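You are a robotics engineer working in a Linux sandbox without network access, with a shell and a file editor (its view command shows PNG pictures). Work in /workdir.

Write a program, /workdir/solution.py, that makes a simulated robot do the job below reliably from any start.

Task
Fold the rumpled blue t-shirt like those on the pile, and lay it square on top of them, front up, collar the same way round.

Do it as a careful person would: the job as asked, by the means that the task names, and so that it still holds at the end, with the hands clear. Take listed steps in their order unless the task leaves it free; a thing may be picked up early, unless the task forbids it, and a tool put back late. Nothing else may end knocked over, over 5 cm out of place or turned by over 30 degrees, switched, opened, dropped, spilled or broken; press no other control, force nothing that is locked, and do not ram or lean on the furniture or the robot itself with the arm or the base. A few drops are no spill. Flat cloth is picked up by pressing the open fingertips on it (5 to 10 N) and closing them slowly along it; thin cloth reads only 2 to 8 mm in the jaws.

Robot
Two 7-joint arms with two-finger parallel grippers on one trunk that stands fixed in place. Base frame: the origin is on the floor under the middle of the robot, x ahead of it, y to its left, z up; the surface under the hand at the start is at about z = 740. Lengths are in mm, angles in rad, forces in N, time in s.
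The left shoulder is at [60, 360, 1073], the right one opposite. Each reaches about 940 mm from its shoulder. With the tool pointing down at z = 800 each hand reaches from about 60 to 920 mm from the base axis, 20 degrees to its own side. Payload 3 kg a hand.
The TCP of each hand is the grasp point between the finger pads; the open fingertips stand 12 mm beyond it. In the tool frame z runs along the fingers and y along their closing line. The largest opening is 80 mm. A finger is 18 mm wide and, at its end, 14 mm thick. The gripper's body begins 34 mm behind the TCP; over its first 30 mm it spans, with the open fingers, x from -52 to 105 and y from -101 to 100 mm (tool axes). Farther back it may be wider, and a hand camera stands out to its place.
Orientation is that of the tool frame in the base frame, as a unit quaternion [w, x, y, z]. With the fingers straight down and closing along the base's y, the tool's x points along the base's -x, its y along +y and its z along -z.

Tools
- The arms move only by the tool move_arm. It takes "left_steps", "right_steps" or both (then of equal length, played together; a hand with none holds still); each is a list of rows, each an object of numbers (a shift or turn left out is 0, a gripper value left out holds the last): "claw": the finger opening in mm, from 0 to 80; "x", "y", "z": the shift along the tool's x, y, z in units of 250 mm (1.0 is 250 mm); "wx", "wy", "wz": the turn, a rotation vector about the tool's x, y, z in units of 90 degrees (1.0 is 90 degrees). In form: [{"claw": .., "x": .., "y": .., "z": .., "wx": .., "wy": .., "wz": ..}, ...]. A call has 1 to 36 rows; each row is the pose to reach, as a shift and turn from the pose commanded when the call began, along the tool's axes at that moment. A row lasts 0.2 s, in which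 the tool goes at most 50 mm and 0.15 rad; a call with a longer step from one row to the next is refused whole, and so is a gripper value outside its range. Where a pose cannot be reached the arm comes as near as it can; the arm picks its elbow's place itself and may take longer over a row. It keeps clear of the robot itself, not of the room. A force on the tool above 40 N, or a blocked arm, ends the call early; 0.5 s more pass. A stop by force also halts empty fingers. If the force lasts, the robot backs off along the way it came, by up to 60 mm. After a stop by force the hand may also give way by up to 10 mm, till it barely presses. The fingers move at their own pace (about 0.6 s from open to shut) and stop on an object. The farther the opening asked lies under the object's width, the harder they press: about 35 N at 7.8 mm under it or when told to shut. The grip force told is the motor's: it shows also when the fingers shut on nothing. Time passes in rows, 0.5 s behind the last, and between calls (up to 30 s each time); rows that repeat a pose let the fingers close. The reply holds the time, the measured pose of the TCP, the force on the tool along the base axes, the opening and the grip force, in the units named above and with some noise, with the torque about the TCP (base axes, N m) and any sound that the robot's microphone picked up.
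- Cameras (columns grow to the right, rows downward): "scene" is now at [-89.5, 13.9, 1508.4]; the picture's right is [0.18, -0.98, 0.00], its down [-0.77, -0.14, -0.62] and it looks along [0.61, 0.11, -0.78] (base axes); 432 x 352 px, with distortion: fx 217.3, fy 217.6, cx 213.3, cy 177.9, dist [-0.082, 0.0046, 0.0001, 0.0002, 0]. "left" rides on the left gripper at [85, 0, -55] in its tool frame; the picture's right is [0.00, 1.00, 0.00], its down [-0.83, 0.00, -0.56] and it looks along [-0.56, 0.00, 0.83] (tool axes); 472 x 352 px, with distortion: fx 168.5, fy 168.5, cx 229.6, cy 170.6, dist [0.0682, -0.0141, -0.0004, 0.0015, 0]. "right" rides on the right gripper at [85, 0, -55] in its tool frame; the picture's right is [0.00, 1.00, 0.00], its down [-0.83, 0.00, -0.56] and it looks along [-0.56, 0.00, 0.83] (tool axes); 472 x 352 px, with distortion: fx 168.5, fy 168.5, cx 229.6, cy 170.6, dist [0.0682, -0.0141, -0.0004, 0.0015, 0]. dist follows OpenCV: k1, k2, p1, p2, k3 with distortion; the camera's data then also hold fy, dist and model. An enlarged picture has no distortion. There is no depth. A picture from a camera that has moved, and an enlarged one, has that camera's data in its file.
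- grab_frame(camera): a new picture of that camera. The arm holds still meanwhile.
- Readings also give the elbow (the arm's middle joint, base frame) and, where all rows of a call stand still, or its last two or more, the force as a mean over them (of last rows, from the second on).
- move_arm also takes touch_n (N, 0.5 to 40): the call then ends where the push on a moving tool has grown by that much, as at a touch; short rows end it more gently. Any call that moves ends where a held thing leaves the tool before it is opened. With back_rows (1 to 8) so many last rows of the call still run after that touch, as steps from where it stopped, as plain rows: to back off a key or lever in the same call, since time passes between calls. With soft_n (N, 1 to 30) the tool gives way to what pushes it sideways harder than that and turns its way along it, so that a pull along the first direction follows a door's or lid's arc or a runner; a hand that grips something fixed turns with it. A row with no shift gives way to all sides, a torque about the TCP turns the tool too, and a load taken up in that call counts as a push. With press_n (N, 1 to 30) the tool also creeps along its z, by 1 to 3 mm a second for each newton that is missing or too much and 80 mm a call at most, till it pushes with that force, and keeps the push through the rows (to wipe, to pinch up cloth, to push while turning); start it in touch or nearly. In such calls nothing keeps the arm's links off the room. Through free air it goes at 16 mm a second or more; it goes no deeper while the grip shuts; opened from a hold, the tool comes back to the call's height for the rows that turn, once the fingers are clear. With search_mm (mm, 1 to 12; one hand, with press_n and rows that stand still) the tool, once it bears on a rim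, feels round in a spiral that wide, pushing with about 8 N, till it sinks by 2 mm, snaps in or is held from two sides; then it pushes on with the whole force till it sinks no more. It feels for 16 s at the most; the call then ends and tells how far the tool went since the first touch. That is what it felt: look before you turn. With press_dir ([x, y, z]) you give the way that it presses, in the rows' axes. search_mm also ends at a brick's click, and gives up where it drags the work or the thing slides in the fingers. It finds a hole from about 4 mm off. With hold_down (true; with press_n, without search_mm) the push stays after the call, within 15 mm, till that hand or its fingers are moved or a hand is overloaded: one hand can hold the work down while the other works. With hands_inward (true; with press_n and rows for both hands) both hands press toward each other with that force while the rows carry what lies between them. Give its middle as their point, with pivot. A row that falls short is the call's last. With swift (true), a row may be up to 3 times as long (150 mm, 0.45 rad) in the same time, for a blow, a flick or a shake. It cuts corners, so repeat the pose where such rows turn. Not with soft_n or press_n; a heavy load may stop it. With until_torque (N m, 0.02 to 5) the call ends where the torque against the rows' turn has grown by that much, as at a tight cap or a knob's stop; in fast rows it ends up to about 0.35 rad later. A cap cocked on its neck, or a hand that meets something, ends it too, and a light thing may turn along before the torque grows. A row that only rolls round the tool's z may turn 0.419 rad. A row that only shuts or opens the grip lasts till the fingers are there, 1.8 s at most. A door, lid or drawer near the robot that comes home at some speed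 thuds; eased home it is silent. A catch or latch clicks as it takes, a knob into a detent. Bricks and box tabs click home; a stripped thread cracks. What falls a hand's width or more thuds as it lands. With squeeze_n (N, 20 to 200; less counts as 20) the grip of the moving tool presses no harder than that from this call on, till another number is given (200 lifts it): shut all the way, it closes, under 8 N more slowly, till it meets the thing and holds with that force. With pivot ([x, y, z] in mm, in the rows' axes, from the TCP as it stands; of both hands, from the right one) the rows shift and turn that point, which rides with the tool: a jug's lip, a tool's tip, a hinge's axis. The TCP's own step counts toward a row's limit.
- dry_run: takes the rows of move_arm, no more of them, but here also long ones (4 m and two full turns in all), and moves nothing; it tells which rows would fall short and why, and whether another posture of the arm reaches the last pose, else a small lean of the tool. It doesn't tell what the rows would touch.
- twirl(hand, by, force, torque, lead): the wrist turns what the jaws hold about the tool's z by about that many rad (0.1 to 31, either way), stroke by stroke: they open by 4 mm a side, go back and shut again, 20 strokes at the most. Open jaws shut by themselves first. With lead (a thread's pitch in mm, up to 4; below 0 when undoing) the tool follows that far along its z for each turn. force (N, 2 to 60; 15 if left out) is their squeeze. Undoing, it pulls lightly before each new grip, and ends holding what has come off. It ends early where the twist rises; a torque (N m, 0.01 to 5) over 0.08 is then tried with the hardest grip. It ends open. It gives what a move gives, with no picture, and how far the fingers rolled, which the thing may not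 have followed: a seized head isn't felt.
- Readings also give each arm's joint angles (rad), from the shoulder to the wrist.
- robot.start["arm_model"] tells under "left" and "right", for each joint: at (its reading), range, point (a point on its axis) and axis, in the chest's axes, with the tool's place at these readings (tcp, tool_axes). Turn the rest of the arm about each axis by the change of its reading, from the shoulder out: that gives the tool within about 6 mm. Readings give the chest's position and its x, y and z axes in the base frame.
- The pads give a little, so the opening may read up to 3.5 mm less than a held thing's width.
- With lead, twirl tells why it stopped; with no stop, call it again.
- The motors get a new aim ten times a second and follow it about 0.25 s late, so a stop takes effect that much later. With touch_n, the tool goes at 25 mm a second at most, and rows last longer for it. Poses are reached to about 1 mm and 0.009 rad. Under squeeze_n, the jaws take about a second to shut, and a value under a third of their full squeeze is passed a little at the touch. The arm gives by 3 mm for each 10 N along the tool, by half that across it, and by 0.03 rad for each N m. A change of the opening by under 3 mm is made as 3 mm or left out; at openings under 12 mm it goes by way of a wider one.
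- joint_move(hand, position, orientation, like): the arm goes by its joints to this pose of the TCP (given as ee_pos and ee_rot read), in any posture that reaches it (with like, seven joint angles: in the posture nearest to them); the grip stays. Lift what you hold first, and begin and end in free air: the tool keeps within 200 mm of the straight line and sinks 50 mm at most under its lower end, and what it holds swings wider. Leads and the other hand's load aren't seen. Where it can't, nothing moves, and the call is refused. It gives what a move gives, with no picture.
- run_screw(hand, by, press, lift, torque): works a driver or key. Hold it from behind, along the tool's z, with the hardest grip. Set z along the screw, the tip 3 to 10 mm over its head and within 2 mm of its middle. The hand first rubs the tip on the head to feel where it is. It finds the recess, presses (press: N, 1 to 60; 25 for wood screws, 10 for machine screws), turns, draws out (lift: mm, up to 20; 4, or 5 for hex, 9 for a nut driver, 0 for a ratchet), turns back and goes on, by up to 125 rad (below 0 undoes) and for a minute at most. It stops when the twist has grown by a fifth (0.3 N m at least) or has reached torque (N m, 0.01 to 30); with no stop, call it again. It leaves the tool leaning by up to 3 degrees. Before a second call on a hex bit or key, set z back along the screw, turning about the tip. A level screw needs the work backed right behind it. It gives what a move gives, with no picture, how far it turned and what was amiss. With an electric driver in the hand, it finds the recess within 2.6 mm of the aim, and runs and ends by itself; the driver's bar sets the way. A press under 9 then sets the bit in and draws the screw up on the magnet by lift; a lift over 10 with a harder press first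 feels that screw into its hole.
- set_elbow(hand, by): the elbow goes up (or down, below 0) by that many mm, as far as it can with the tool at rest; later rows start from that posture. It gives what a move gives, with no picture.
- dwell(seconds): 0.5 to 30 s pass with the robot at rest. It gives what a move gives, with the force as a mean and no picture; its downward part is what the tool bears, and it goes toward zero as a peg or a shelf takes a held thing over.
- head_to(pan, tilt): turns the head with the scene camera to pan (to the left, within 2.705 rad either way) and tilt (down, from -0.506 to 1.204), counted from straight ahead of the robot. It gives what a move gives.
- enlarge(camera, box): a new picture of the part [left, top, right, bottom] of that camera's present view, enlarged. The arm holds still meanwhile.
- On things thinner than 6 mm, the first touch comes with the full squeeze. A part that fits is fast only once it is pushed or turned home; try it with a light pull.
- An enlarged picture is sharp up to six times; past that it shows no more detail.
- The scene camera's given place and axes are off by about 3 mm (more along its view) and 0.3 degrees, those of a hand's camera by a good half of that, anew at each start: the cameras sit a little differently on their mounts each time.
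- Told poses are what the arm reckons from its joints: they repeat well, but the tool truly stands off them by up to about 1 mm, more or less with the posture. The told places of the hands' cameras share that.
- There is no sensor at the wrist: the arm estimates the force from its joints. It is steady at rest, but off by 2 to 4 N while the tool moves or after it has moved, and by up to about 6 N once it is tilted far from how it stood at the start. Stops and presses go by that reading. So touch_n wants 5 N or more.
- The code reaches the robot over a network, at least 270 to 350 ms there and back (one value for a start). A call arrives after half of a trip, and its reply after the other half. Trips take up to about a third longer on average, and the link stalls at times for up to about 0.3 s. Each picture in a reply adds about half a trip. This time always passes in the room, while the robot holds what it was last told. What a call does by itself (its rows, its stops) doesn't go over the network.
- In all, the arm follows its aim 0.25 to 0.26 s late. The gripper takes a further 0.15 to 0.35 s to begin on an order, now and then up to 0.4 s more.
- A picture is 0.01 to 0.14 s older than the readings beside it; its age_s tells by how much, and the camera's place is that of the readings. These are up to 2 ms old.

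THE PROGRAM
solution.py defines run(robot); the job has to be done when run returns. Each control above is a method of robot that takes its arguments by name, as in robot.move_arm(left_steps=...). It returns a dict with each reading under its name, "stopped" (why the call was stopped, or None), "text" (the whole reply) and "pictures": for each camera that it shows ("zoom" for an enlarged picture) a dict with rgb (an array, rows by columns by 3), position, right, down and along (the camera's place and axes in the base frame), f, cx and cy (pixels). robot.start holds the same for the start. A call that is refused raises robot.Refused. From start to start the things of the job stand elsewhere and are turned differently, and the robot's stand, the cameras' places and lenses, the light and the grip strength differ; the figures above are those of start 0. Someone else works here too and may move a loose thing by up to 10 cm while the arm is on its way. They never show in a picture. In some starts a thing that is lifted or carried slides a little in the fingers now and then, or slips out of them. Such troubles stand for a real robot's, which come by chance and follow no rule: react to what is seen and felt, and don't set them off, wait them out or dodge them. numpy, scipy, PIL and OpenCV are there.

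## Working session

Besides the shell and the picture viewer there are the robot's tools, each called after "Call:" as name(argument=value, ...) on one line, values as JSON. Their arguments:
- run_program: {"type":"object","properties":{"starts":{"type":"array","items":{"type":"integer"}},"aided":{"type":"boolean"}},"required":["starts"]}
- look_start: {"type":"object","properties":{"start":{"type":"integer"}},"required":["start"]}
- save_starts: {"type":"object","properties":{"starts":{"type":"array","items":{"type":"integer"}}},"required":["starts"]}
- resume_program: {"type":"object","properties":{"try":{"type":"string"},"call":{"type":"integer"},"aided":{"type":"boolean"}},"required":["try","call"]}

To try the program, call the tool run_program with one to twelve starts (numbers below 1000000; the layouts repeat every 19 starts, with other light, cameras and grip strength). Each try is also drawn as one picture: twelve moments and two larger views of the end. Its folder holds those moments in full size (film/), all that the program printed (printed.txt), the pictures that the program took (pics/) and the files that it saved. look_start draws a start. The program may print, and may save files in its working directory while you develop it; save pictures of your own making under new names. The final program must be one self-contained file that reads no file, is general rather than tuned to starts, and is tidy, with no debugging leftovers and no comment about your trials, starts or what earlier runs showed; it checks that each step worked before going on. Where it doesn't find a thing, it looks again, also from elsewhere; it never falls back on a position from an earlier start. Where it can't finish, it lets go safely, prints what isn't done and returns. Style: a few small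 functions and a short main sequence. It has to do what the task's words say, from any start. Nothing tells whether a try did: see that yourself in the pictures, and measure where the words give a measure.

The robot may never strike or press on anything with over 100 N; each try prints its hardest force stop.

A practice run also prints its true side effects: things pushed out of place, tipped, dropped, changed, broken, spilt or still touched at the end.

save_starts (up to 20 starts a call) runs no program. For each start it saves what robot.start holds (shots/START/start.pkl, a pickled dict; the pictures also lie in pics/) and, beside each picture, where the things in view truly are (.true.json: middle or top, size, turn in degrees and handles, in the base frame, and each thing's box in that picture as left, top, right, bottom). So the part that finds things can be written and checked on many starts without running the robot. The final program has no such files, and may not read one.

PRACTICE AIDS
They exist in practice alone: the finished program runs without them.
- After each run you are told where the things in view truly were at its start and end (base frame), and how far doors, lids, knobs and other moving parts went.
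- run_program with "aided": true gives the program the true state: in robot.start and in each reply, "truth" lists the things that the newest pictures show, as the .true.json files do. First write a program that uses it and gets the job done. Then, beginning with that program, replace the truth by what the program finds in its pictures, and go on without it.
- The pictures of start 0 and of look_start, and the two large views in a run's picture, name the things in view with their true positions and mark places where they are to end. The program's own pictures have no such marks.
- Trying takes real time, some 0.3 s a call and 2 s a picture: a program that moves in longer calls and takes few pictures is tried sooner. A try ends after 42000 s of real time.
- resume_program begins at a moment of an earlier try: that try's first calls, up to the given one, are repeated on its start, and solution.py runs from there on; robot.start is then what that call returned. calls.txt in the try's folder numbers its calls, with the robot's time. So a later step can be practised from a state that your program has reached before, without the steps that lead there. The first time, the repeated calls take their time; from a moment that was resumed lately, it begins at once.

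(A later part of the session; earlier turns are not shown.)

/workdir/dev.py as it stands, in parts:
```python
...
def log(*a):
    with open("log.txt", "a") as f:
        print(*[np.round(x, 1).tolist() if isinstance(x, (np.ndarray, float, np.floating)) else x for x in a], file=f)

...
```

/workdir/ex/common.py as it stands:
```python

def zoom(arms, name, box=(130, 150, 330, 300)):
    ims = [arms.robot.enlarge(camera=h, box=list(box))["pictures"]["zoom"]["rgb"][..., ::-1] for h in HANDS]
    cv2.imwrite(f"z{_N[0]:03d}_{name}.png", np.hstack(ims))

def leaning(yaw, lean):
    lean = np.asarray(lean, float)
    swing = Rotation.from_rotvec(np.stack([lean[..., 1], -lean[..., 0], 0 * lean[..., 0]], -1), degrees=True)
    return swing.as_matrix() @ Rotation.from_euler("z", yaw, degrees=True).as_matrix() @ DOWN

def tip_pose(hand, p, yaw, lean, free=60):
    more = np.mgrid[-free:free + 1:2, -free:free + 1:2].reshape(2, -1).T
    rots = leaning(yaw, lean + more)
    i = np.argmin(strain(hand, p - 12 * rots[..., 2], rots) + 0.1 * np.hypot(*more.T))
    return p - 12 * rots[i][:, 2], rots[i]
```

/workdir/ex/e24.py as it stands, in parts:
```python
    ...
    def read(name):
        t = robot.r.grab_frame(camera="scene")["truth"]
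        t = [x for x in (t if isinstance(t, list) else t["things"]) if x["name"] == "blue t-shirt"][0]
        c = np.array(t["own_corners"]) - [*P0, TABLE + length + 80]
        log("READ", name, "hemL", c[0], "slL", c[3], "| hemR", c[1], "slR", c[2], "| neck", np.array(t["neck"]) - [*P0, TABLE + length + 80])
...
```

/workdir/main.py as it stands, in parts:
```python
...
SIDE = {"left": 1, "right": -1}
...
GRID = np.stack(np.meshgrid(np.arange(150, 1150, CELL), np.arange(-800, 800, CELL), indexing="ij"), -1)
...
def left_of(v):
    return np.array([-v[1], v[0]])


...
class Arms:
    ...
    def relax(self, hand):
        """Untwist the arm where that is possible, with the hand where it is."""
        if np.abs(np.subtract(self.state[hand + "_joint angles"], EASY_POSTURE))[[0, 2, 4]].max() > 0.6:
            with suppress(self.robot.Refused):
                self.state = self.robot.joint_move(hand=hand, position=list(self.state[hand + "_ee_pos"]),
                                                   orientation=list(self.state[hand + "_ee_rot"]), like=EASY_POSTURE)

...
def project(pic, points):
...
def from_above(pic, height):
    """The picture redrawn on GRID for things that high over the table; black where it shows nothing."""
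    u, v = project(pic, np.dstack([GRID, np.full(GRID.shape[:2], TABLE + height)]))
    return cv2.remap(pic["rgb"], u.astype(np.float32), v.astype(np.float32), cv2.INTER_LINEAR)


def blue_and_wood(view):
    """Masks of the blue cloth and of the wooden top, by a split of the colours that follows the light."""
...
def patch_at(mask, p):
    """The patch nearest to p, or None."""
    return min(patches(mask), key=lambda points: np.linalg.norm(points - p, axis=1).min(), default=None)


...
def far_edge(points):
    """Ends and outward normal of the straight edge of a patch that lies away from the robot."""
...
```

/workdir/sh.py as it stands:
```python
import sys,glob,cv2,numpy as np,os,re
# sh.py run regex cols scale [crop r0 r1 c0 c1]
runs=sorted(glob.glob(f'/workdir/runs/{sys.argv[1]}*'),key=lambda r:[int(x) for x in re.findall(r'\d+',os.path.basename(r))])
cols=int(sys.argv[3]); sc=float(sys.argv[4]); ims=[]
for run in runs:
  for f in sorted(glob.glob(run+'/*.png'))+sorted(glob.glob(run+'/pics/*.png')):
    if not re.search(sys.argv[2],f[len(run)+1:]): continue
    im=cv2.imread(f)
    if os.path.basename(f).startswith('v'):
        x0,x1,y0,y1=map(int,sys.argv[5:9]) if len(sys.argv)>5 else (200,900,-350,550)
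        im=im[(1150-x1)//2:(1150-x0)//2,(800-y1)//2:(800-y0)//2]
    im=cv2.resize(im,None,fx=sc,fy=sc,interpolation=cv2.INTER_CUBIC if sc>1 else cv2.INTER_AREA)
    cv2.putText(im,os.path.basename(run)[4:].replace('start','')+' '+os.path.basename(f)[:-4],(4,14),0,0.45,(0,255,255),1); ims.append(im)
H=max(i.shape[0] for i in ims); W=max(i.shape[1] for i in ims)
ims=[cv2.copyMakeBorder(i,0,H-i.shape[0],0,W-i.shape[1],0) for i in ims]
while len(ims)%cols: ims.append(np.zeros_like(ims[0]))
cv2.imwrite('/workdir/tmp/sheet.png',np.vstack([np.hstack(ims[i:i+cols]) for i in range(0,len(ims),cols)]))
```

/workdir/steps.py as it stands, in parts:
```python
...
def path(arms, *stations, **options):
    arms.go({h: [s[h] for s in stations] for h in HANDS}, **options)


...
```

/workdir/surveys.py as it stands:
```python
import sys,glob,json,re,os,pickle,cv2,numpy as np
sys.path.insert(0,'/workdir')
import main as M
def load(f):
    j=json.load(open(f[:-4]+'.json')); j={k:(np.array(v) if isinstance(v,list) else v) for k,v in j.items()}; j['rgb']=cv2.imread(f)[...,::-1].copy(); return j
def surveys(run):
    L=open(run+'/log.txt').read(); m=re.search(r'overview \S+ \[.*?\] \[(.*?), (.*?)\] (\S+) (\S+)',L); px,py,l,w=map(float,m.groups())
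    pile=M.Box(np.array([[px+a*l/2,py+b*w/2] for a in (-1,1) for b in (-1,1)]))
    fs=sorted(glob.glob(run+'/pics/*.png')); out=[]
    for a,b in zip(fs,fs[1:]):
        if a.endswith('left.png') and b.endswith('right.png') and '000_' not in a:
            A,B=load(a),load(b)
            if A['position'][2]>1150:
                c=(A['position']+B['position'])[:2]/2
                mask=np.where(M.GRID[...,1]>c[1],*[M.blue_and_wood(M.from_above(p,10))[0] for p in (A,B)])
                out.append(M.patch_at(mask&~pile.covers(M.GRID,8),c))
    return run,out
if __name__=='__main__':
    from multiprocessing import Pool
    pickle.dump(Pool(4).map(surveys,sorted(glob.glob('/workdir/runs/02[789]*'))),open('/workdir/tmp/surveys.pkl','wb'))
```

View /workdir/tmp/sheet.png

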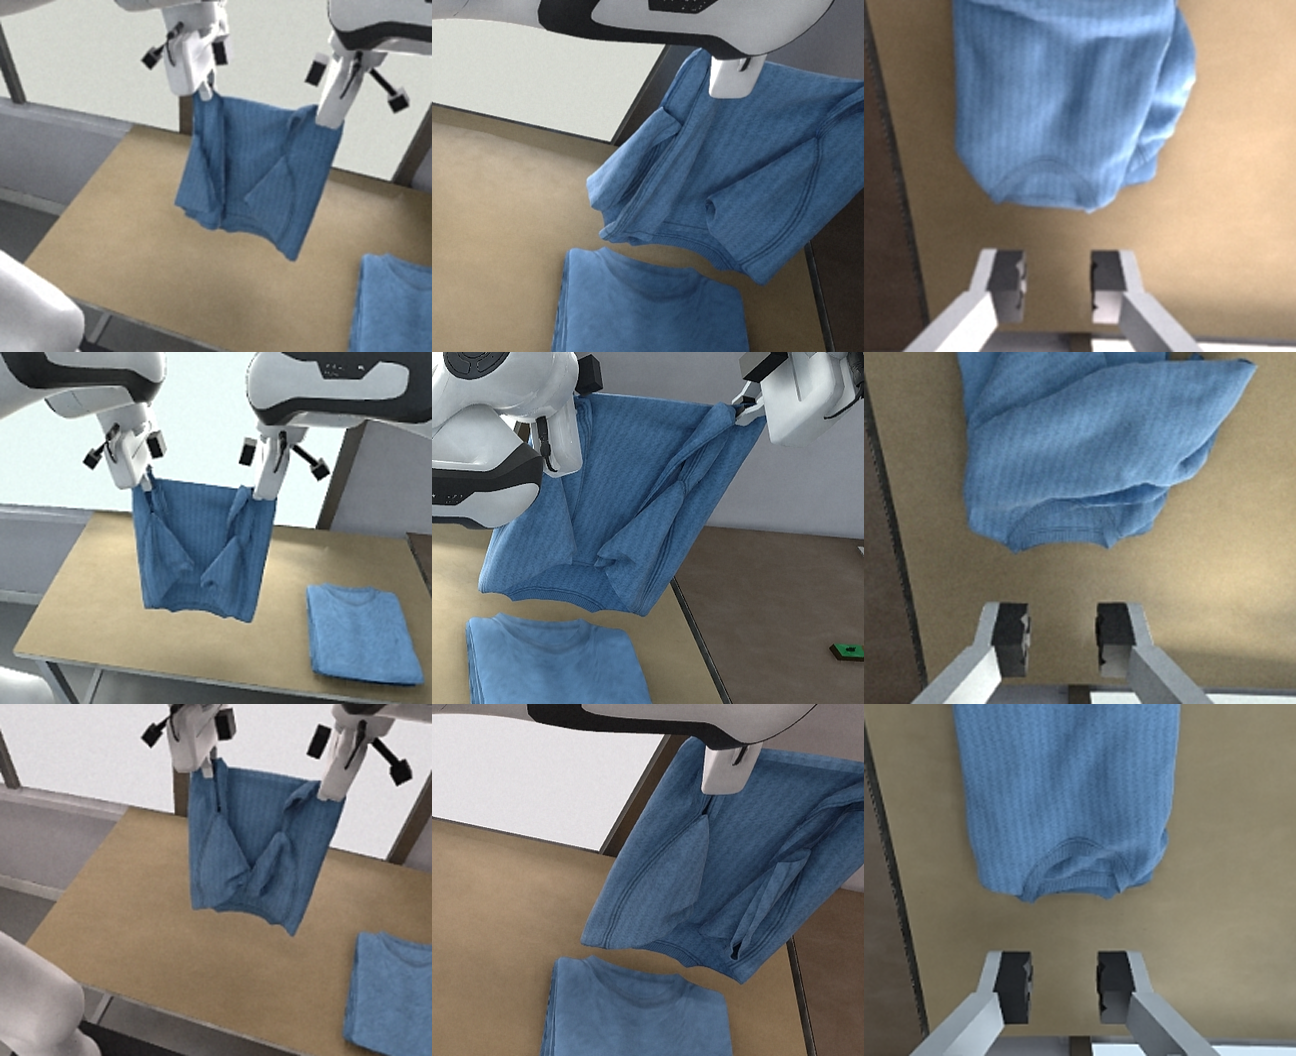

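View /workdir/runs/030_start2/film.png

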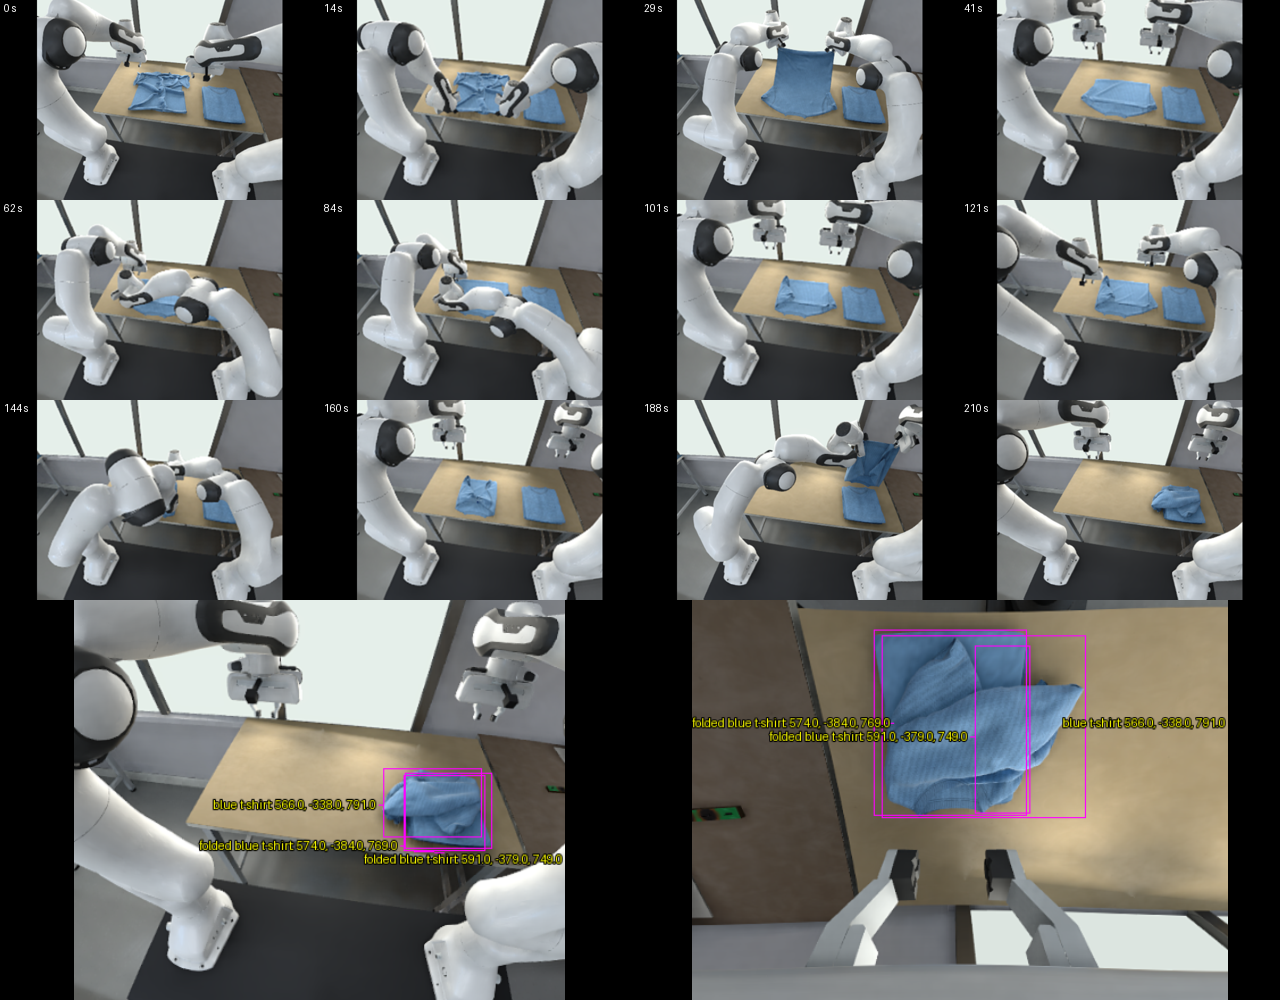

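```bash
cd /workdir && for s in 1 2 0 14 12; do echo $s; grep -v truth runs/030_start$s/log.txt | grep -B3 -A8 "^length" | cut -c1-170; done; ls runs/030_start2/film
```

```text
1
#84 move_arm t=155.2/2847 l[642,257,764] F7.3 o61.9 q[0.1,0.7,-0.0,1.9,0.5,0.7,-1.9] r[639,57,762] F3.1 o62.4 q[0.4,0.9,0.2,1.5,0.1,0.7,-1.1]
#85 move_arm t=164.2/3209 l[618,256,764] F9.0 o8.1 q[0.1,0.7,-0.0,1.9,0.4,0.9,-1.8] r[615,59,759] F9.1 o7.3 q[0.4,1.0,0.2,1.4,0.1,1.0,-1.1]
#86 move_arm t=165.8/3275 l[615,256,773] F-0.1 o6.7 q[0.1,0.7,-0.0,1.9,0.4,0.9,-1.8] r[612,58,766] F1.5 o6.7 q[0.4,1.0,0.3,1.4,0.1,1.0,-1.1]
length 329.1 skew 6.3 far [169.0, 4.0]
#87 move_arm t=169.1/3406 l[521,219,1170] F-1.2 o6.2 q[0.2,-0.3,0.0,2.1,0.3,1.2,-1.5] r[517,13,1171] F0.6 o6.4 q[0.3,0.0,0.3,1.8,0.1,1.2,-1.0]
#89 move_arm t=172.6/3512 l[566,-230,1181] F-1.2 o4.2 q[0.6,0.6,0.3,1.1,-0.2,1.2,-0.6] r[568,-437,1180] F0.1 o6.4 q[0.0,-0.2,-0.2,2.1,0.2,1.2,-1.8]
#90 move_arm t=174.4/3565 l[632,-229,1150] F0.5 o4.2 q[0.7,0.7,0.2,1.0,-0.3,1.0,-0.6] r[636,-436,1150] F-0.5 o6.2 q[0.0,-0.1,-0.2,2.1,0.3,0.9,-1.9]
#96 move_arm t=182.3/3833 l[345,-232,815] F0.9 o4.2 q[0.8,0.7,0.3,2.0,-0.2,0.3,-0.4] r[348,-442,815] F2.5 o6.2 q[0.0,0.0,-0.4,2.9,0.8,0.6,-2.7]
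#97 move_arm t=183.4/3878 l[334,-232,813] F1.3 o4.2 q[0.8,0.7,0.3,2.0,-0.2,0.3,-0.4] r[337,-442,812] F2.5 o6.4 q[-0.0,0.0,-0.4,2.9,0.8,0.6,-2.8]
#98 move_arm t=189.4/4107 l[334,-232,812] F1.1 o24.1 q[0.8,0.7,0.3,2.0,-0.2,0.3,-0.3] r[337,-442,811] F1.5 o24.4 q[-0.0,0.0,-0.4,2.9,0.8,0.6,-2.8]
#99 move_arm t=191.2/4158 l[284,-232,812] F0.4 o24.1 q[0.9,0.6,0.3,2.1,-0.2,0.2,-0.3] r[288,-446,809] F2.1 o23.5 q[-0.1,0.1,-0.5,2.9,0.8,0.9,-3.0]
#100 move_arm t=194.3/4185 l[463,-232,1092] F-0.3 o24.1 q[0.6,0.4,0.4,1.6,-0.0,1.0,-0.6] r[468,-437,1092] F0.5 o23.5 q[-0.2,-0.4,-0.1,2.4,0.1,1.2,-1.9]
2
#85 move_arm t=167.9/3061 l[754,225,761] F1.1 o62.1 q[-0.0,1.0,0.2,1.4,0.1,0.9,-1.6] r[754,11,761] F4.4 o61.9 q[0.3,1.3,0.3,0.9,0.1,1.0,-1.2]
#86 move_arm t=177.0/3404 l[732,223,760] F10.1 o7.0 q[-0.0,1.0,0.2,1.3,0.1,1.1,-1.5] r[730,14,760] F8.8 o7.0 q[0.3,1.4,0.3,0.6,0.1,1.3,-1.2]
#87 move_arm t=178.6/3469 l[730,223,766] F0.6 o6.2 q[-0.0,1.0,0.2,1.3,0.1,1.1,-1.5] r[729,13,768] F0.7 o6.8 q[0.3,1.4,0.3,0.7,0.1,1.3,-1.2]
length 339.7 skew -8.3 far [169.0, 4.0]
#88 move_arm t=182.2/3609 l[520,186,1181] F-1.1 o6.2 q[-0.1,-0.3,0.3,2.1,0.4,1.3,-1.5] r[520,-30,1181] F2.3 o6.8 q[0.2,-0.1,0.4,1.9,0.2,1.2,-1.0]
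#90 move_arm t=186.0/3734 l[661,-271,1187] F-0.6 o6.0 q[0.6,0.8,0.4,0.9,-0.3,0.7,-0.6] r[667,-492,1191] F1.2 o6.5 q[-0.2,0.1,-0.1,1.7,0.2,1.3,-1.9]
#91 move_arm t=187.8/3785 l[727,-267,1158] F1.1 o6.0 q[0.6,0.9,0.2,0.9,-0.5,0.2,-0.5] r[735,-490,1162] F1.2 o6.5 q[-0.2,0.2,-0.1,1.6,0.3,1.0,-2.0]
#97 move_arm t=195.8/4060 l[435,-275,812] F1.1 o6.0 q[0.7,0.9,0.4,1.6,-0.3,0.5,-0.4] r[440,-493,812] F4.1 o6.8 q[-0.3,0.2,-0.1,2.6,0.5,0.4,-2.4]
#98 move_arm t=197.6/4133 l[434,-275,812] F0.1 o23.9 q[0.7,0.9,0.4,1.6,-0.3,0.5,-0.4] r[439,-493,812] F2.4 o23.7 q[-0.3,0.2,-0.1,2.6,0.5,0.4,-2.4]
#99 move_arm t=199.5/4193 l[384,-276,811] F0.4 o24.2 q[0.7,0.8,0.4,1.7,-0.3,0.4,-0.3] r[387,-495,811] F2.5 o23.7 q[-0.3,0.1,-0.1,2.8,0.5,0.4,-2.4]
#100 move_arm t=202.1/4253 l[563,-272,1091] F-0.8 o24.2 q[0.6,0.8,0.5,1.0,-0.2,1.2,-0.6] r[567,-492,1093] F1.7 o23.7 q[-0.3,-0.1,-0.0,2.1,0.2,1.2,-2.0]
#101 move_arm t=205.6/4305 l[519,251,1125] F1.2 o24.2 q[0.1,-0.1,0.1,2.0,0.1,1.5,0.2] r[636,-386,1125] F0.5 o23.7 q[-0.1,0.2,0.1,1.6,-0.0,1.6,-0.0]
0
#58 move_arm t=111.0/2249 l[712,184,763] F2.5 o61.5 q[0.1,0.9,0.2,1.6,0.2,0.7,-1.6] r[712,-7,762] F1.0 o61.5 q[0.3,1.1,0.2,1.3,0.0,0.9,-1.2]
#59 move_arm t=120.0/2650 l[686,184,762] F8.8 o7.1 q[0.0,0.9,0.2,1.5,0.2,1.0,-1.5] r[687,-5,759] F8.7 o7.8 q[0.3,1.1,0.3,1.1,0.1,1.1,-1.2]
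#60 move_arm t=121.7/2732 l[684,184,768] F-0.6 o6.8 q[0.0,0.9,0.2,1.5,0.2,1.0,-1.5] r[685,-6,766] F0.6 o7.1 q[0.3,1.1,0.3,1.1,0.1,1.1,-1.2]
length 332.6 skew -0.0 far [168.9, 5.0]
#61 move_arm t=125.1/2868 l[520,149,1176] F-0.8 o6.5 q[0.0,-0.2,0.3,2.1,0.4,1.2,-1.4] r[519,-52,1174] F-0.5 o7.1 q[0.2,-0.1,0.4,1.9,0.2,1.2,-1.1]
#63 move_arm t=128.5/2981 l[611,-280,1182] F-1.6 o6.5 q[0.6,0.7,0.4,0.9,-0.3,0.9,-0.6] r[619,-481,1183] F-1.0 o7.1 q[-0.1,-0.0,-0.1,1.9,0.2,1.2,-1.9]
#64 move_arm t=130.3/3105 l[679,-276,1152] F-2.0 o6.5 q[0.6,0.8,0.3,0.9,-0.4,0.6,-0.5] r[686,-477,1154] F-2.2 o7.1 q[-0.1,0.1,-0.1,1.9,0.3,0.9,-2.0]
#70 move_arm t=137.8/3422 l[386,-284,812] F3.9 o6.5 q[0.7,0.8,0.4,1.7,-0.3,0.4,-0.3] r[388,-485,813] F0.5 o7.1 q[-0.2,0.1,-0.1,2.8,0.5,0.3,-2.4]
#71 move_arm t=143.8/3667 l[385,-284,811] F3.7 o24.1 q[0.7,0.8,0.4,1.7,-0.3,0.4,-0.3] r[388,-485,813] F-0.7 o24.1 q[-0.2,0.1,-0.1,2.8,0.5,0.4,-2.4]
#72 move_arm t=145.6/3735 l[333,-286,811] F0.3 o24.1 q[0.8,0.8,0.4,1.8,-0.3,0.4,-0.2] r[337,-486,812] F-0.7 o24.1 q[-0.3,0.0,-0.2,2.9,0.6,0.4,-2.6]
#73 move_arm t=148.4/3784 l[513,-280,1091] F1.4 o24.1 q[0.6,0.7,0.5,1.1,-0.2,1.1,-0.5] r[518,-479,1091] F-1.8 o24.1 q[-0.3,-0.2,-0.0,2.2,0.2,1.2,-2.0]
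#74 move_arm t=151.8/3786 l[517,250,1125] F2.0 o24.1 q[0.1,-0.1,0.1,2.0,0.1,1.5,0.2] r[586,-385,1125] F-0.5 o24.1 q[-0.2,0.1,0.2,1.8,-0.0,1.5,-0.0]
14
#59 move_arm t=110.7/2192 l[650,243,762] F2.2 o61.7 q[0.1,0.7,0.0,1.9,0.4,0.7,-1.8] r[651,47,761] F1.2 o62.4 q[0.5,1.0,0.1,1.4,0.1,0.8,-1.1]
#60 move_arm t=114.9/2395 l[627,241,760] F7.7 o8.6 q[0.1,0.7,0.0,1.8,0.4,0.9,-1.7] r[628,49,758] F7.4 o8.2 q[0.4,1.0,0.2,1.3,0.2,1.0,-1.1]
#61 move_arm t=116.5/2470 l[624,241,768] F0.3 o8.2 q[0.1,0.7,0.0,1.9,0.4,0.9,-1.7] r[625,49,765] F0.7 o7.9 q[0.4,1.0,0.2,1.3,0.2,1.0,-1.1]
length 330.4 skew 0.1 far [169.0, 4.0]
#62 move_arm t=119.7/2616 l[520,204,1173] F-0.7 o7.9 q[0.1,-0.3,0.1,2.1,0.3,1.2,-1.4] r[521,4,1172] F-0.4 o7.6 q[0.4,0.0,0.3,1.8,0.1,1.2,-1.0]
#64 move_arm t=123.1/2773 l[566,-230,1179] F0.1 o7.9 q[0.6,0.6,0.4,1.1,-0.2,1.2,-0.6] r[570,-432,1181] F0.6 o7.6 q[0.0,-0.2,-0.2,2.1,0.2,1.1,-1.8]
#65 move_arm t=124.9/2839 l[634,-228,1153] F1.0 o7.9 q[0.6,0.7,0.3,1.0,-0.3,1.0,-0.6] r[637,-431,1152] F-0.3 o7.6 q[0.1,-0.1,-0.2,2.1,0.3,0.9,-1.9]
#71 move_arm t=132.4/3151 l[348,-233,814] F1.8 o7.9 q[0.7,0.7,0.4,2.0,-0.3,0.3,-0.3] r[351,-435,814] F1.1 o7.6 q[0.1,0.0,-0.4,2.9,0.8,0.6,-2.7]
#72 move_arm t=133.4/3198 l[334,-233,813] F2.1 o7.9 q[0.8,0.7,0.4,2.0,-0.3,0.3,-0.3] r[340,-438,812] F0.7 o7.6 q[0.0,0.0,-0.4,2.9,0.8,0.6,-2.8]
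#73 move_arm t=135.0/3274 l[334,-231,812] F1.0 o23.8 q[0.8,0.7,0.4,2.0,-0.3,0.3,-0.3] r[339,-439,811] F0.9 o23.8 q[0.0,0.0,-0.4,2.9,0.8,0.6,-2.8]
#74 move_arm t=136.8/3359 l[286,-233,812] F-0.1 o24.1 q[0.8,0.6,0.3,2.1,-0.3,0.2,-0.2] r[289,-441,809] F0.1 o23.8 q[-0.1,0.1,-0.5,2.9,0.8,0.9,-3.0]
#75 move_arm t=140.5/3437 l[466,-230,1091] F0.7 o24.1 q[0.5,0.4,0.5,1.6,-0.1,1.0,-0.6] r[470,-432,1092] F-0.4 o23.8 q[-0.1,-0.4,-0.1,2.4,0.1,1.2,-1.9]
12
#75 move_arm t=163.3/3169 l[634,169,762] F-0.8 o61.7 q[0.2,0.7,0.0,1.9,0.5,0.6,-1.7] r[634,-28,762] F-0.3 o62.5 q[0.6,0.8,-0.2,1.7,0.5,0.7,-1.4]
#76 move_arm t=172.4/3544 l[610,167,760] F8.5 o7.9 q[0.2,0.7,0.0,1.8,0.4,0.9,-1.6] r[609,-25,759] F7.0 o7.9 q[0.6,0.9,-0.1,1.6,0.5,0.9,-1.4]
#77 move_arm t=174.1/3620 l[608,167,766] F-0.6 o7.6 q[0.2,0.7,0.0,1.9,0.4,0.9,-1.6] r[607,-26,766] F-2.1 o7.6 q[0.6,0.8,-0.1,1.6,0.5,1.0,-1.4]
length 325.9 skew 5.7 far [169.0, 2.3]
#78 move_arm t=177.4/3734 l[519,132,1167] F-3.3 o7.4 q[0.3,-0.2,0.1,2.1,0.3,1.2,-1.3] r[520,-71,1168] F-2.3 o7.4 q[0.7,-0.1,-0.1,2.0,0.1,1.2,-1.1]
#80 move_arm t=182.1/3869 l[564,-376,1174] F-1.6 o7.4 q[0.9,0.8,0.2,1.0,-0.2,0.5,-0.5] r[569,-585,1177] F-2.5 o7.4 q[0.4,-0.1,-0.8,1.9,0.2,1.2,-2.1]
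#81 move_arm t=184.2/3935 l[632,-376,1141] F-3.8 o7.4 q[0.9,1.1,-0.1,0.8,-0.3,0.1,-0.4] r[636,-584,1148] F-0.8 o7.4 q[0.4,0.1,-0.8,1.9,0.4,1.0,-2.2]
#87 move_arm t=192.4/4199 l[339,-380,813] F1.6 o7.4 q[1.1,1.0,0.2,1.3,-0.1,0.6,-0.4] r[338,-585,814] F-0.5 o7.6 q[0.2,0.2,-0.8,2.7,0.6,0.5,-2.8]
#88 move_arm t=199.3/4382 l[338,-382,811] F0.8 o24.5 q[1.1,1.0,0.2,1.3,-0.1,0.6,-0.4] r[338,-584,814] F-2.1 o23.6 q[0.2,0.2,-0.8,2.7,0.6,0.5,-2.8]
#89 move_arm t=201.2/4420 l[286,-382,813] F-0.5 o24.5 q[1.1,0.9,0.2,1.4,-0.1,0.5,-0.3] r[289,-585,812] F-2.4 o23.6 q[0.2,0.1,-0.9,2.9,0.5,0.4,-2.8]
#90 move_arm t=204.7/4445 l[467,-380,1090] F-2.3 o24.5 q[0.9,0.8,0.2,0.9,-0.0,1.0,-0.5] r[467,-584,1092] F0.2 o23.6 q[0.2,-0.3,-0.7,2.2,-0.0,1.2,-2.1]
#91 move_arm t=209.4/4448 l[516,249,1127] F-0.6 o24.5 q[0.5,-0.1,-0.2,2.0,0.0,1.5,0.2] r[540,-486,1124] F0.4 o23.6 q[0.1,-0.0,-0.3,1.9,-0.1,1.5,-0.2]
00_0s.png
01_14s.png
02_29s.png
03_41s.png
04_62s.png
05_84s.png
06_101s.png
07_121s.png
08_144s.png
09_160s.png
10_188s.png
11_210s.png
```

```bash
cd /workdir && cat > tmp/pk.py <<'EOF'
import glob,cv2,numpy as np,os,re,sys
sys.path.insert(0,'/workdir')
import main as M
from surveys import load
ims=[]
for run in sorted(glob.glob('runs/%s*'%sys.argv[1]),key=lambda r:int(r.split('start')[1])):
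    L=open(run+'/log.txt').read().split('\n')
    fs=sorted(glob.glob(run+'/pics/*.png'))
    # surveys: left,right pairs from high
    pairs=[]
    for a,b,c in zip(fs,fs[1:],fs[2:]):
        if a.endswith('left.png') and b.endswith('right.png') and c.endswith('right.png') and '000_' not in a:
            A,B=load(a),load(b)
            if A['position'][2]>1150: pairs.append((A,B))
    for A,B in pairs:
        c=(A['position']+B['position'])[:2]/2
        mask=np.where(M.GRID[...,1]>c[1],*[M.blue_and_wood(M.from_above(p,10))[0] for p in (A,B)])
        P=M.patch_at(mask&(M.GRID[...,1]>c[1]-230),c); ends,v=M.far_edge(P); mid=(ends['left']+ends['right'])/2
        X,Y=np.meshgrid(mid[0]+np.arange(20,-400,-1.3),mid[1]+np.arange(175,-175,-1.3),indexing='ij')
        vs=[]
        for p in (A,B):
            u,w=M.project(p,np.dstack([X,Y,np.full(X.shape,755.)])); vs.append(cv2.remap(p['rgb'],u.astype(np.float32),w.astype(np.float32),cv2.INTER_CUBIC))
        im=np.where((Y>mid[1])[...,None],*vs)[...,::-1].astype(np.float32); g=im.mean(-1); m=np.median(g[100:250,60:200]); im=np.clip((im-m)*1.8+130,0,255).astype(np.uint8).copy()
        for h in M.HANDS:
            q=ends[h]-M.SIDE[h]*42*M.left_of(v)-40*v; x,y=int((mid[1]+175-q[1])/1.3),int((mid[0]+20-q[0])/1.3); cv2.rectangle(im,(x-7,y),(x+7,y+10),(0,0,255),1)
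        cv2.putText(im,run.split('start')[1],(4,14),0,0.5,(0,255,255),1); ims.append(im)
cols=5
while len(ims)%cols: ims.append(ims[0]*0)
cv2.imwrite('tmp/sheet.png',np.vstack([np.hstack(ims[i:i+cols]) for i in range(0,len(ims),cols)]))
EOF
python3 tmp/pk.py 030
```

```text
(no output)
```

View /workdir/tmp/sheet.png

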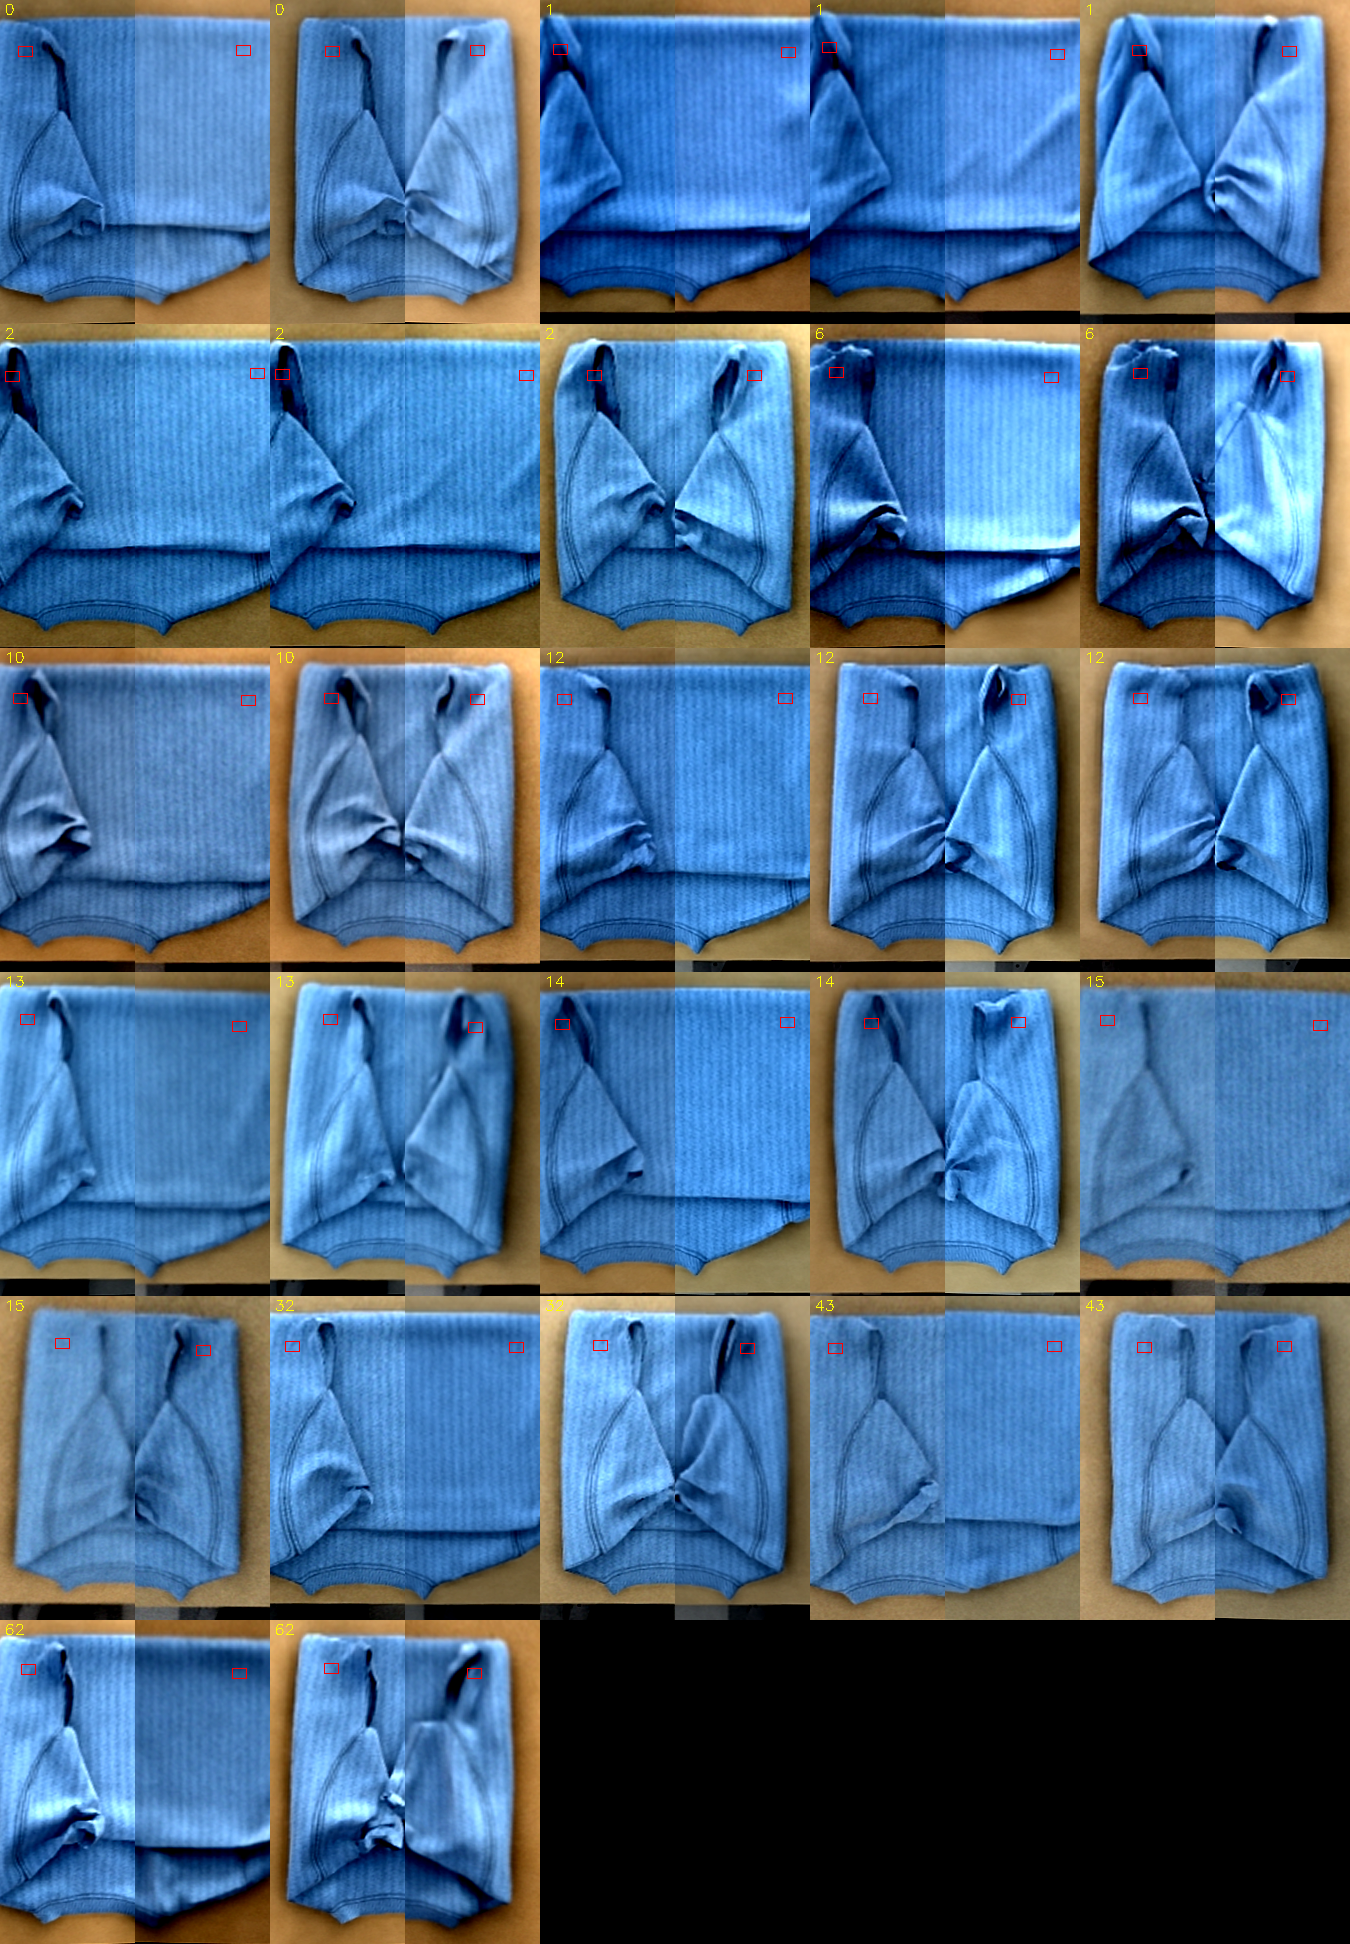

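```bash
cd /workdir && cat shots/0/pics/*scene.true.json 2>/dev/null | tr -d ' \n' | cut -c1-2500; echo; grep truth runs/030_start14/log.txt | tail -2 | cut -c1-700; python3 sh.py 030 'v0[5-8]._pile' 6 1.0 270 780 -660 -160; python3 - <<'EOF'
import cv2,glob,numpy as np
ims=[]
for st in (14,13,6,62,0,32):
    f=glob.glob(f'/workdir/runs/030_start{st}/s*_done.png')[0]; im=cv2.imread(f); cv2.putText(im,str(st),(4,14),0,0.5,(0,255,255),1); ims.append(cv2.resize(im,(432,352)))
cv2.imwrite('/workdir/tmp/sheet.png',np.vstack([np.hstack(ims[:3]),np.hstack(ims[3:])]))
EOF
```

```text
{"time_s":0.0,"things":[{"name":"bluet-shirt","centre":[578.0,74.0,751.0],"corners":[[319.0,296.0,764.0],[333.0,-138.0,754.0],[748.0,-178.0,752.0],[751.0,303.0,760.0]],"top_z":785.0,"own_corners":[[332.0,305.0,742.0],[336.0,-136.0,741.0],[716.0,-185.0,762.0],[723.0,306.0,741.0]],"lies_open":0.56,"neck":[736.0,60.0,742.0],"box":[163,136,284,224]},{"name":"foldedbluet-shirt","centre":[524.0,-384.0,769.0],"size":[286.0,372.0,20.0],"yaw":-89.0,"tilt":0,"foot_top_z":[760.0,779.0],"box":[297,157,376,231]},{"name":"foldedbluet-shirt","centre":[541.0,-379.0,749.0],"size":[286.0,372.0,20.0],"yaw":-91.0,"tilt":0,"foot_top_z":[736.0,762.0],"box":[295,161,369,233]}]}

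   truth {centre: [436, -328, 795], corners: [[273, -204, 796], [295, -461, 798], [608, -453, 805], [578, -191, 790]], top_z: 824, own_corners: [[466, -254, 782], [541, -402, 804], [521, -426, 780], [429, -281, 788]], lies_open: 0.28, neck: [621, -315, 781]}
   truth {centre: [436, -328, 792], corners: [[271, -203, 792], [294, -463, 795], [608, -456, 780], [587, -197, 793]], top_z: 816, own_corners: [[465, -254, 781], [542, -398, 800], [520, -426, 780], [430, -280, 787]], lies_open: 0.28, neck: [622, -315, 781]}
```

View /workdir/tmp/sheet.png

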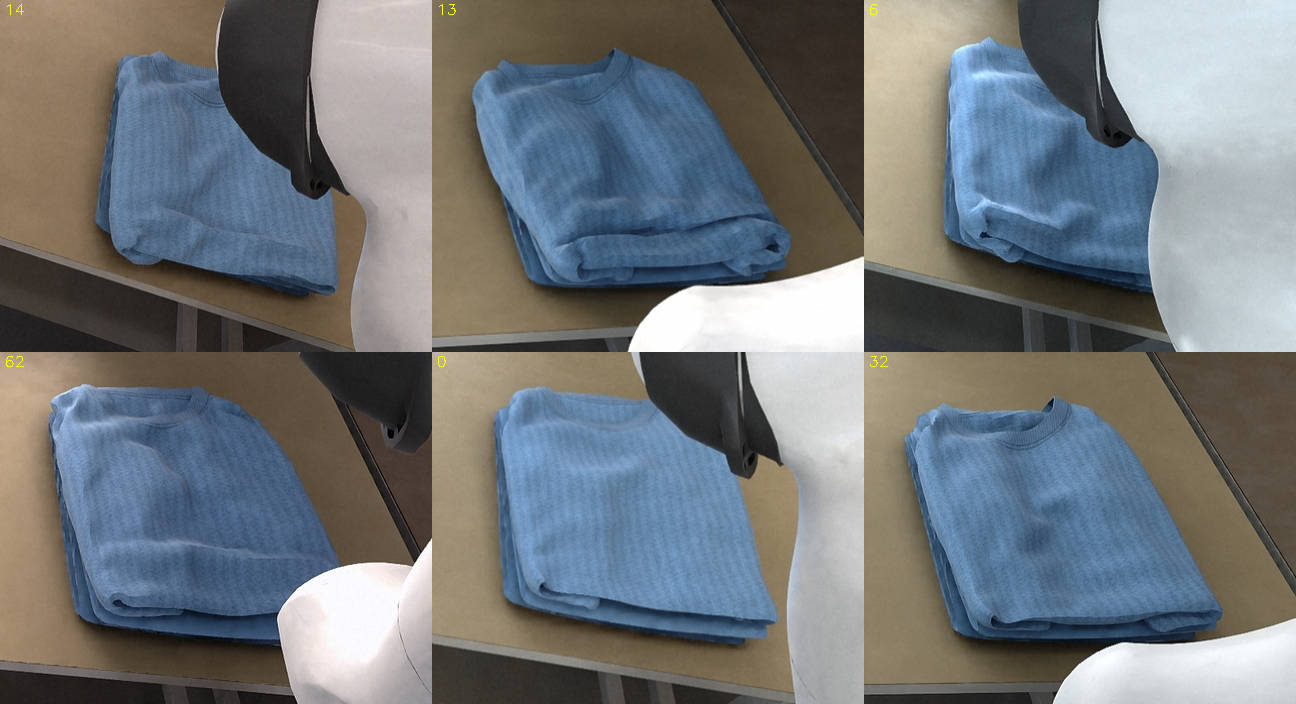

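```bash
cd /workdir && grep -n "22\b" ex/*.py | grep -i "range\|rows\|chunk" | head; grep -l "range(0" ex/*.py | head -30; grep -n "range(0" ex/*.py | cut -c1-170 | head -20; grep -h -i "took\|timeout\|too long\|real time" runs/*/log.txt runs/*/printed.txt | sort | uniq -c | sort -rn | head; nproc; uptime
```

```text
ex/main_013.py:117:        for i in range(0, max(map(len, tracks.values())), 22):
ex/main_029.py:124:        for i in range(0, max(map(len, tracks.values())), 22):
ex/main_v22.py:122:        for i in range(0, max(map(len, tracks.values())), 22):
ex/e28.py
ex/main_013.py
ex/main_029.py
ex/main_v22.py
ex/e28.py:6:    for i in range(0, len(pts), 3):
ex/main_013.py:117:        for i in range(0, max(map(len, tracks.values())), 22):
ex/main_029.py:124:        for i in range(0, max(map(len, tracks.values())), 22):
ex/main_v22.py:122:        for i in range(0, max(map(len, tracks.values())), 22):
2
 11:13:06 up 15:26,  0 users,  load average: 0.04, 0.07, 0.02
```

```bash
cd /workdir && ls -lt ex | head -40; ls runs | cut -c1-3 | uniq -c | tr '\n' ' '; for r in runs/01[0-9]*_start0 runs/02*_start[0-4]; do echo $r $(grep -c . $r/solution.py) $(grep -o "range(0, .*" $r/solution.py | head -1); done; grep -l "Traceback" runs/*/log.txt runs/*/printed.txt | head -20
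```

```text
total 152
-rw-r--r-- 1 agent agent 24230 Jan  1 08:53 main_029.py
-rw-r--r-- 1 agent agent 19871 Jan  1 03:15 main_v22.py
-rw-r--r-- 1 agent agent  1106 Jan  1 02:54 e28.py
-rw-r--r-- 1 agent agent  1032 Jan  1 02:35 e27.py
-rw-r--r-- 1 agent agent   709 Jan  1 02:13 e26.py
-rw-r--r-- 1 agent agent 17838 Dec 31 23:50 main_013.py
-rw-r--r-- 1 agent agent  4259 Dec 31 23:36 e25.py
-rw-r--r-- 1 agent agent  3630 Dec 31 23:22 e24.py
-rw-r--r-- 1 agent agent  4058 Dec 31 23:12 e23.py
-rw-r--r-- 1 agent agent  3291 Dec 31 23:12 e23b.py
-rw-r--r-- 1 agent agent  2955 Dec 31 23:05 e22.py
-rw-r--r-- 1 agent agent  2188 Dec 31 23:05 e22b.py
-rw-r--r-- 1 agent agent   767 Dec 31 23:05 common.py
-rw-r--r-- 1 agent agent  4575 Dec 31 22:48 e21.py
-rw-r--r-- 1 agent agent  1845 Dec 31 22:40 e20.py
-rw-r--r-- 1 agent agent  4003 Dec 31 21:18 e6.py
-rw-r--r-- 1 agent agent  1383 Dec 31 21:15 q2.py
-rw-r--r-- 1 agent agent   356 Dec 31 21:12 q1.py
-rw-r--r-- 1 agent agent  3986 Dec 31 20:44 e5.py
-rw-r--r-- 1 agent agent  1761 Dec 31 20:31 e4.py
-rw-r--r-- 1 agent agent  1716 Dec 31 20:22 e3.py
-rw-r--r-- 1 agent agent  1924 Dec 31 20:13 e2.py
-rw-r--r-- 1 agent agent  1073 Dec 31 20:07 e1.py
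      1 002       1 003       1 004       2 005      12 006       6 007      12 008       1 009       1 010       1 011      12 012      12 013       1 014       1 015       1 016       1 017       1 018       1 019       1 020      12 021      12 022       1 023       1 024       1 025      12 027      12 028      12 029      12 030 runs/011_start0 255 range(0, len(next(iter(tracks.values()))), 22):
runs/012_start0 299 range(0, len(next(iter(tracks.values()))), 22):
runs/013_start0 349 range(0, max(map(len, tracks.values())), 22):
runs/020_start3 412 range(0, max(map(len, tracks.values())), 22):
runs/021_start0 388 range(0, max(map(len, tracks.values())), 22):
runs/021_start1 388 range(0, max(map(len, tracks.values())), 22):
runs/021_start2 388 range(0, max(map(len, tracks.values())), 22):
runs/021_start3 388 range(0, max(map(len, tracks.values())), 22):
runs/021_start4 388 range(0, max(map(len, tracks.values())), 22):
runs/022_start0 385 range(0, max(map(len, tracks.values())), 22):
runs/022_start1 385 range(0, max(map(len, tracks.values())), 22):
runs/022_start2 385 range(0, max(map(len, tracks.values())), 22):
runs/022_start3 385 range(0, max(map(len, tracks.values())), 22):
runs/022_start4 385 range(0, max(map(len, tracks.values())), 22):
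runs/023_start3 408 range(0, max(map(len, tracks.values())), 22):
runs/024_start3 419 range(0, max(map(len, tracks.values())), 22):
runs/025_start3 419 range(0, max(map(len, tracks.values())), 22):
runs/028_start3 452 range(0, max(map(len, tracks.values())), 22):
runs/028_start4 452 range(0, max(map(len, tracks.values())), 22):
runs/008_start0/log.txt
runs/008_start1/log.txt
runs/008_start11/log.txt
runs/008_start13/log.txt
runs/008_start2/log.txt
runs/008_start3/log.txt
runs/008_start4/log.txt
runs/008_start5/log.txt
runs/008_start6/log.txt
runs/008_start7/log.txt
runs/008_start8/log.txt
runs/008_start9/log.txt
runs/012_start4/log.txt
runs/012_start6/log.txt
runs/013_start0/log.txt
runs/013_start2/log.txt
runs/013_start4/log.txt
runs/013_start5/log.txt
runs/014_start3/log.txt
runs/018_start3/log.txt
```

```bash
cd /workdir && for f in $(grep -l "Traceback" runs/*/log.txt); do echo "$f: $(grep -v '^ ' $f | grep -A1 Traceback | tail -1 | cut -c1-150)"; done | head -30; grep -h "36\|22" ex/common.py ex/e2[0-5].py | grep -i "range\|rows" | head -5; grep -n "range(0" runs/00[2-9]*_start0/solution.py | cut -c1-160
```

```text
runs/008_start0/log.txt: <run_path>.Failed: a hand fell 261 mm short
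runs/008_start1/log.txt: <run_path>.Failed: a hand fell 261 mm short
runs/008_start11/log.txt: <run_path>.Failed: a hand fell 292 mm short
runs/008_start13/log.txt: <run_path>.Failed: a hand fell 288 mm short
runs/008_start2/log.txt: <run_path>.Failed: a hand fell 280 mm short
runs/008_start3/log.txt: <run_path>.Failed: a hand fell 307 mm short
runs/008_start4/log.txt: <run_path>.Failed: a hand fell 249 mm short
runs/008_start5/log.txt: <run_path>.Failed: a hand fell 287 mm short
runs/008_start6/log.txt: <run_path>.Failed: a hand fell 108 mm short
runs/008_start7/log.txt: <run_path>.Failed: stopped in row 1 (left hand): the force on the tool passed its limit at 46 N (the readings are from after the stop); the commanded 
runs/008_start8/log.txt: <run_path>.Failed: a hand fell 261 mm short
runs/008_start9/log.txt: <run_path>.Failed: a hand fell 261 mm short
runs/012_start4/log.txt: <run_path>.Failed: a hand fell 250 mm short
runs/012_start6/log.txt: <run_path>.Failed: stopped in row 9 (left hand): the arm was blocked (arm near the other arm); the commanded pose is now the measured one
runs/013_start0/log.txt: <run_path>.Failed: stopped in row 5 (right hand): the held thing left the tool; the commanded pose is now the measured one
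runs/013_start2/log.txt: <run_path>.Missed: the right hand caught no cloth
runs/013_start4/log.txt: <run_path>.Failed: a hand fell 75 mm short of its place
runs/013_start5/log.txt: <run_path>.Failed: a hand fell 324 mm short of its place
runs/014_start3/log.txt: <run_path>.Failed: stopped in row 1 (left hand): the held thing left the tool; the commanded pose is now the measured one
runs/018_start3/log.txt: <run_path>.Failed: a hand fell 60 mm short of its place
runs/021_start0/log.txt: <run_path>.Failed: stopped in row 1 (left hand): the arm was blocked (arm near the other arm); the commanded pose is now the measured one
runs/021_start1/log.txt: <run_path>.Failed: a hand fell 149 mm short of its place
runs/021_start3/log.txt: <run_path>.Failed: a hand fell 251 mm short of its place
runs/028_start3/log.txt: <run_path>.Failed: stopped in row 1 (right hand): the force on the tool passed its limit at 50 N (the readings are from after the stop); the commanded
runs/029_start43/log.txt: ValueError: zero-size array to reduction operation maximum which has no identity
runs/029_start62/log.txt: <run_path>.Failed: a hand fell 475 mm short of its place
runs/030_start2/log.txt: <run_path>.Failed: the shirt did not come to lie on the pile
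runs/004_start0/solution.py:61:        for i in range(0, n, 36):
runs/005_start0/solution.py:61:        for i in range(0, n, 36):
runs/006_start0/solution.py:61:        for i in range(0, n, 36):
runs/007_start0/solution.py:95:        for i in range(0, len(next(iter(tracks.values()))), 22):
runs/008_start0/solution.py:95:        for i in range(0, len(next(iter(tracks.values()))), 22):
```

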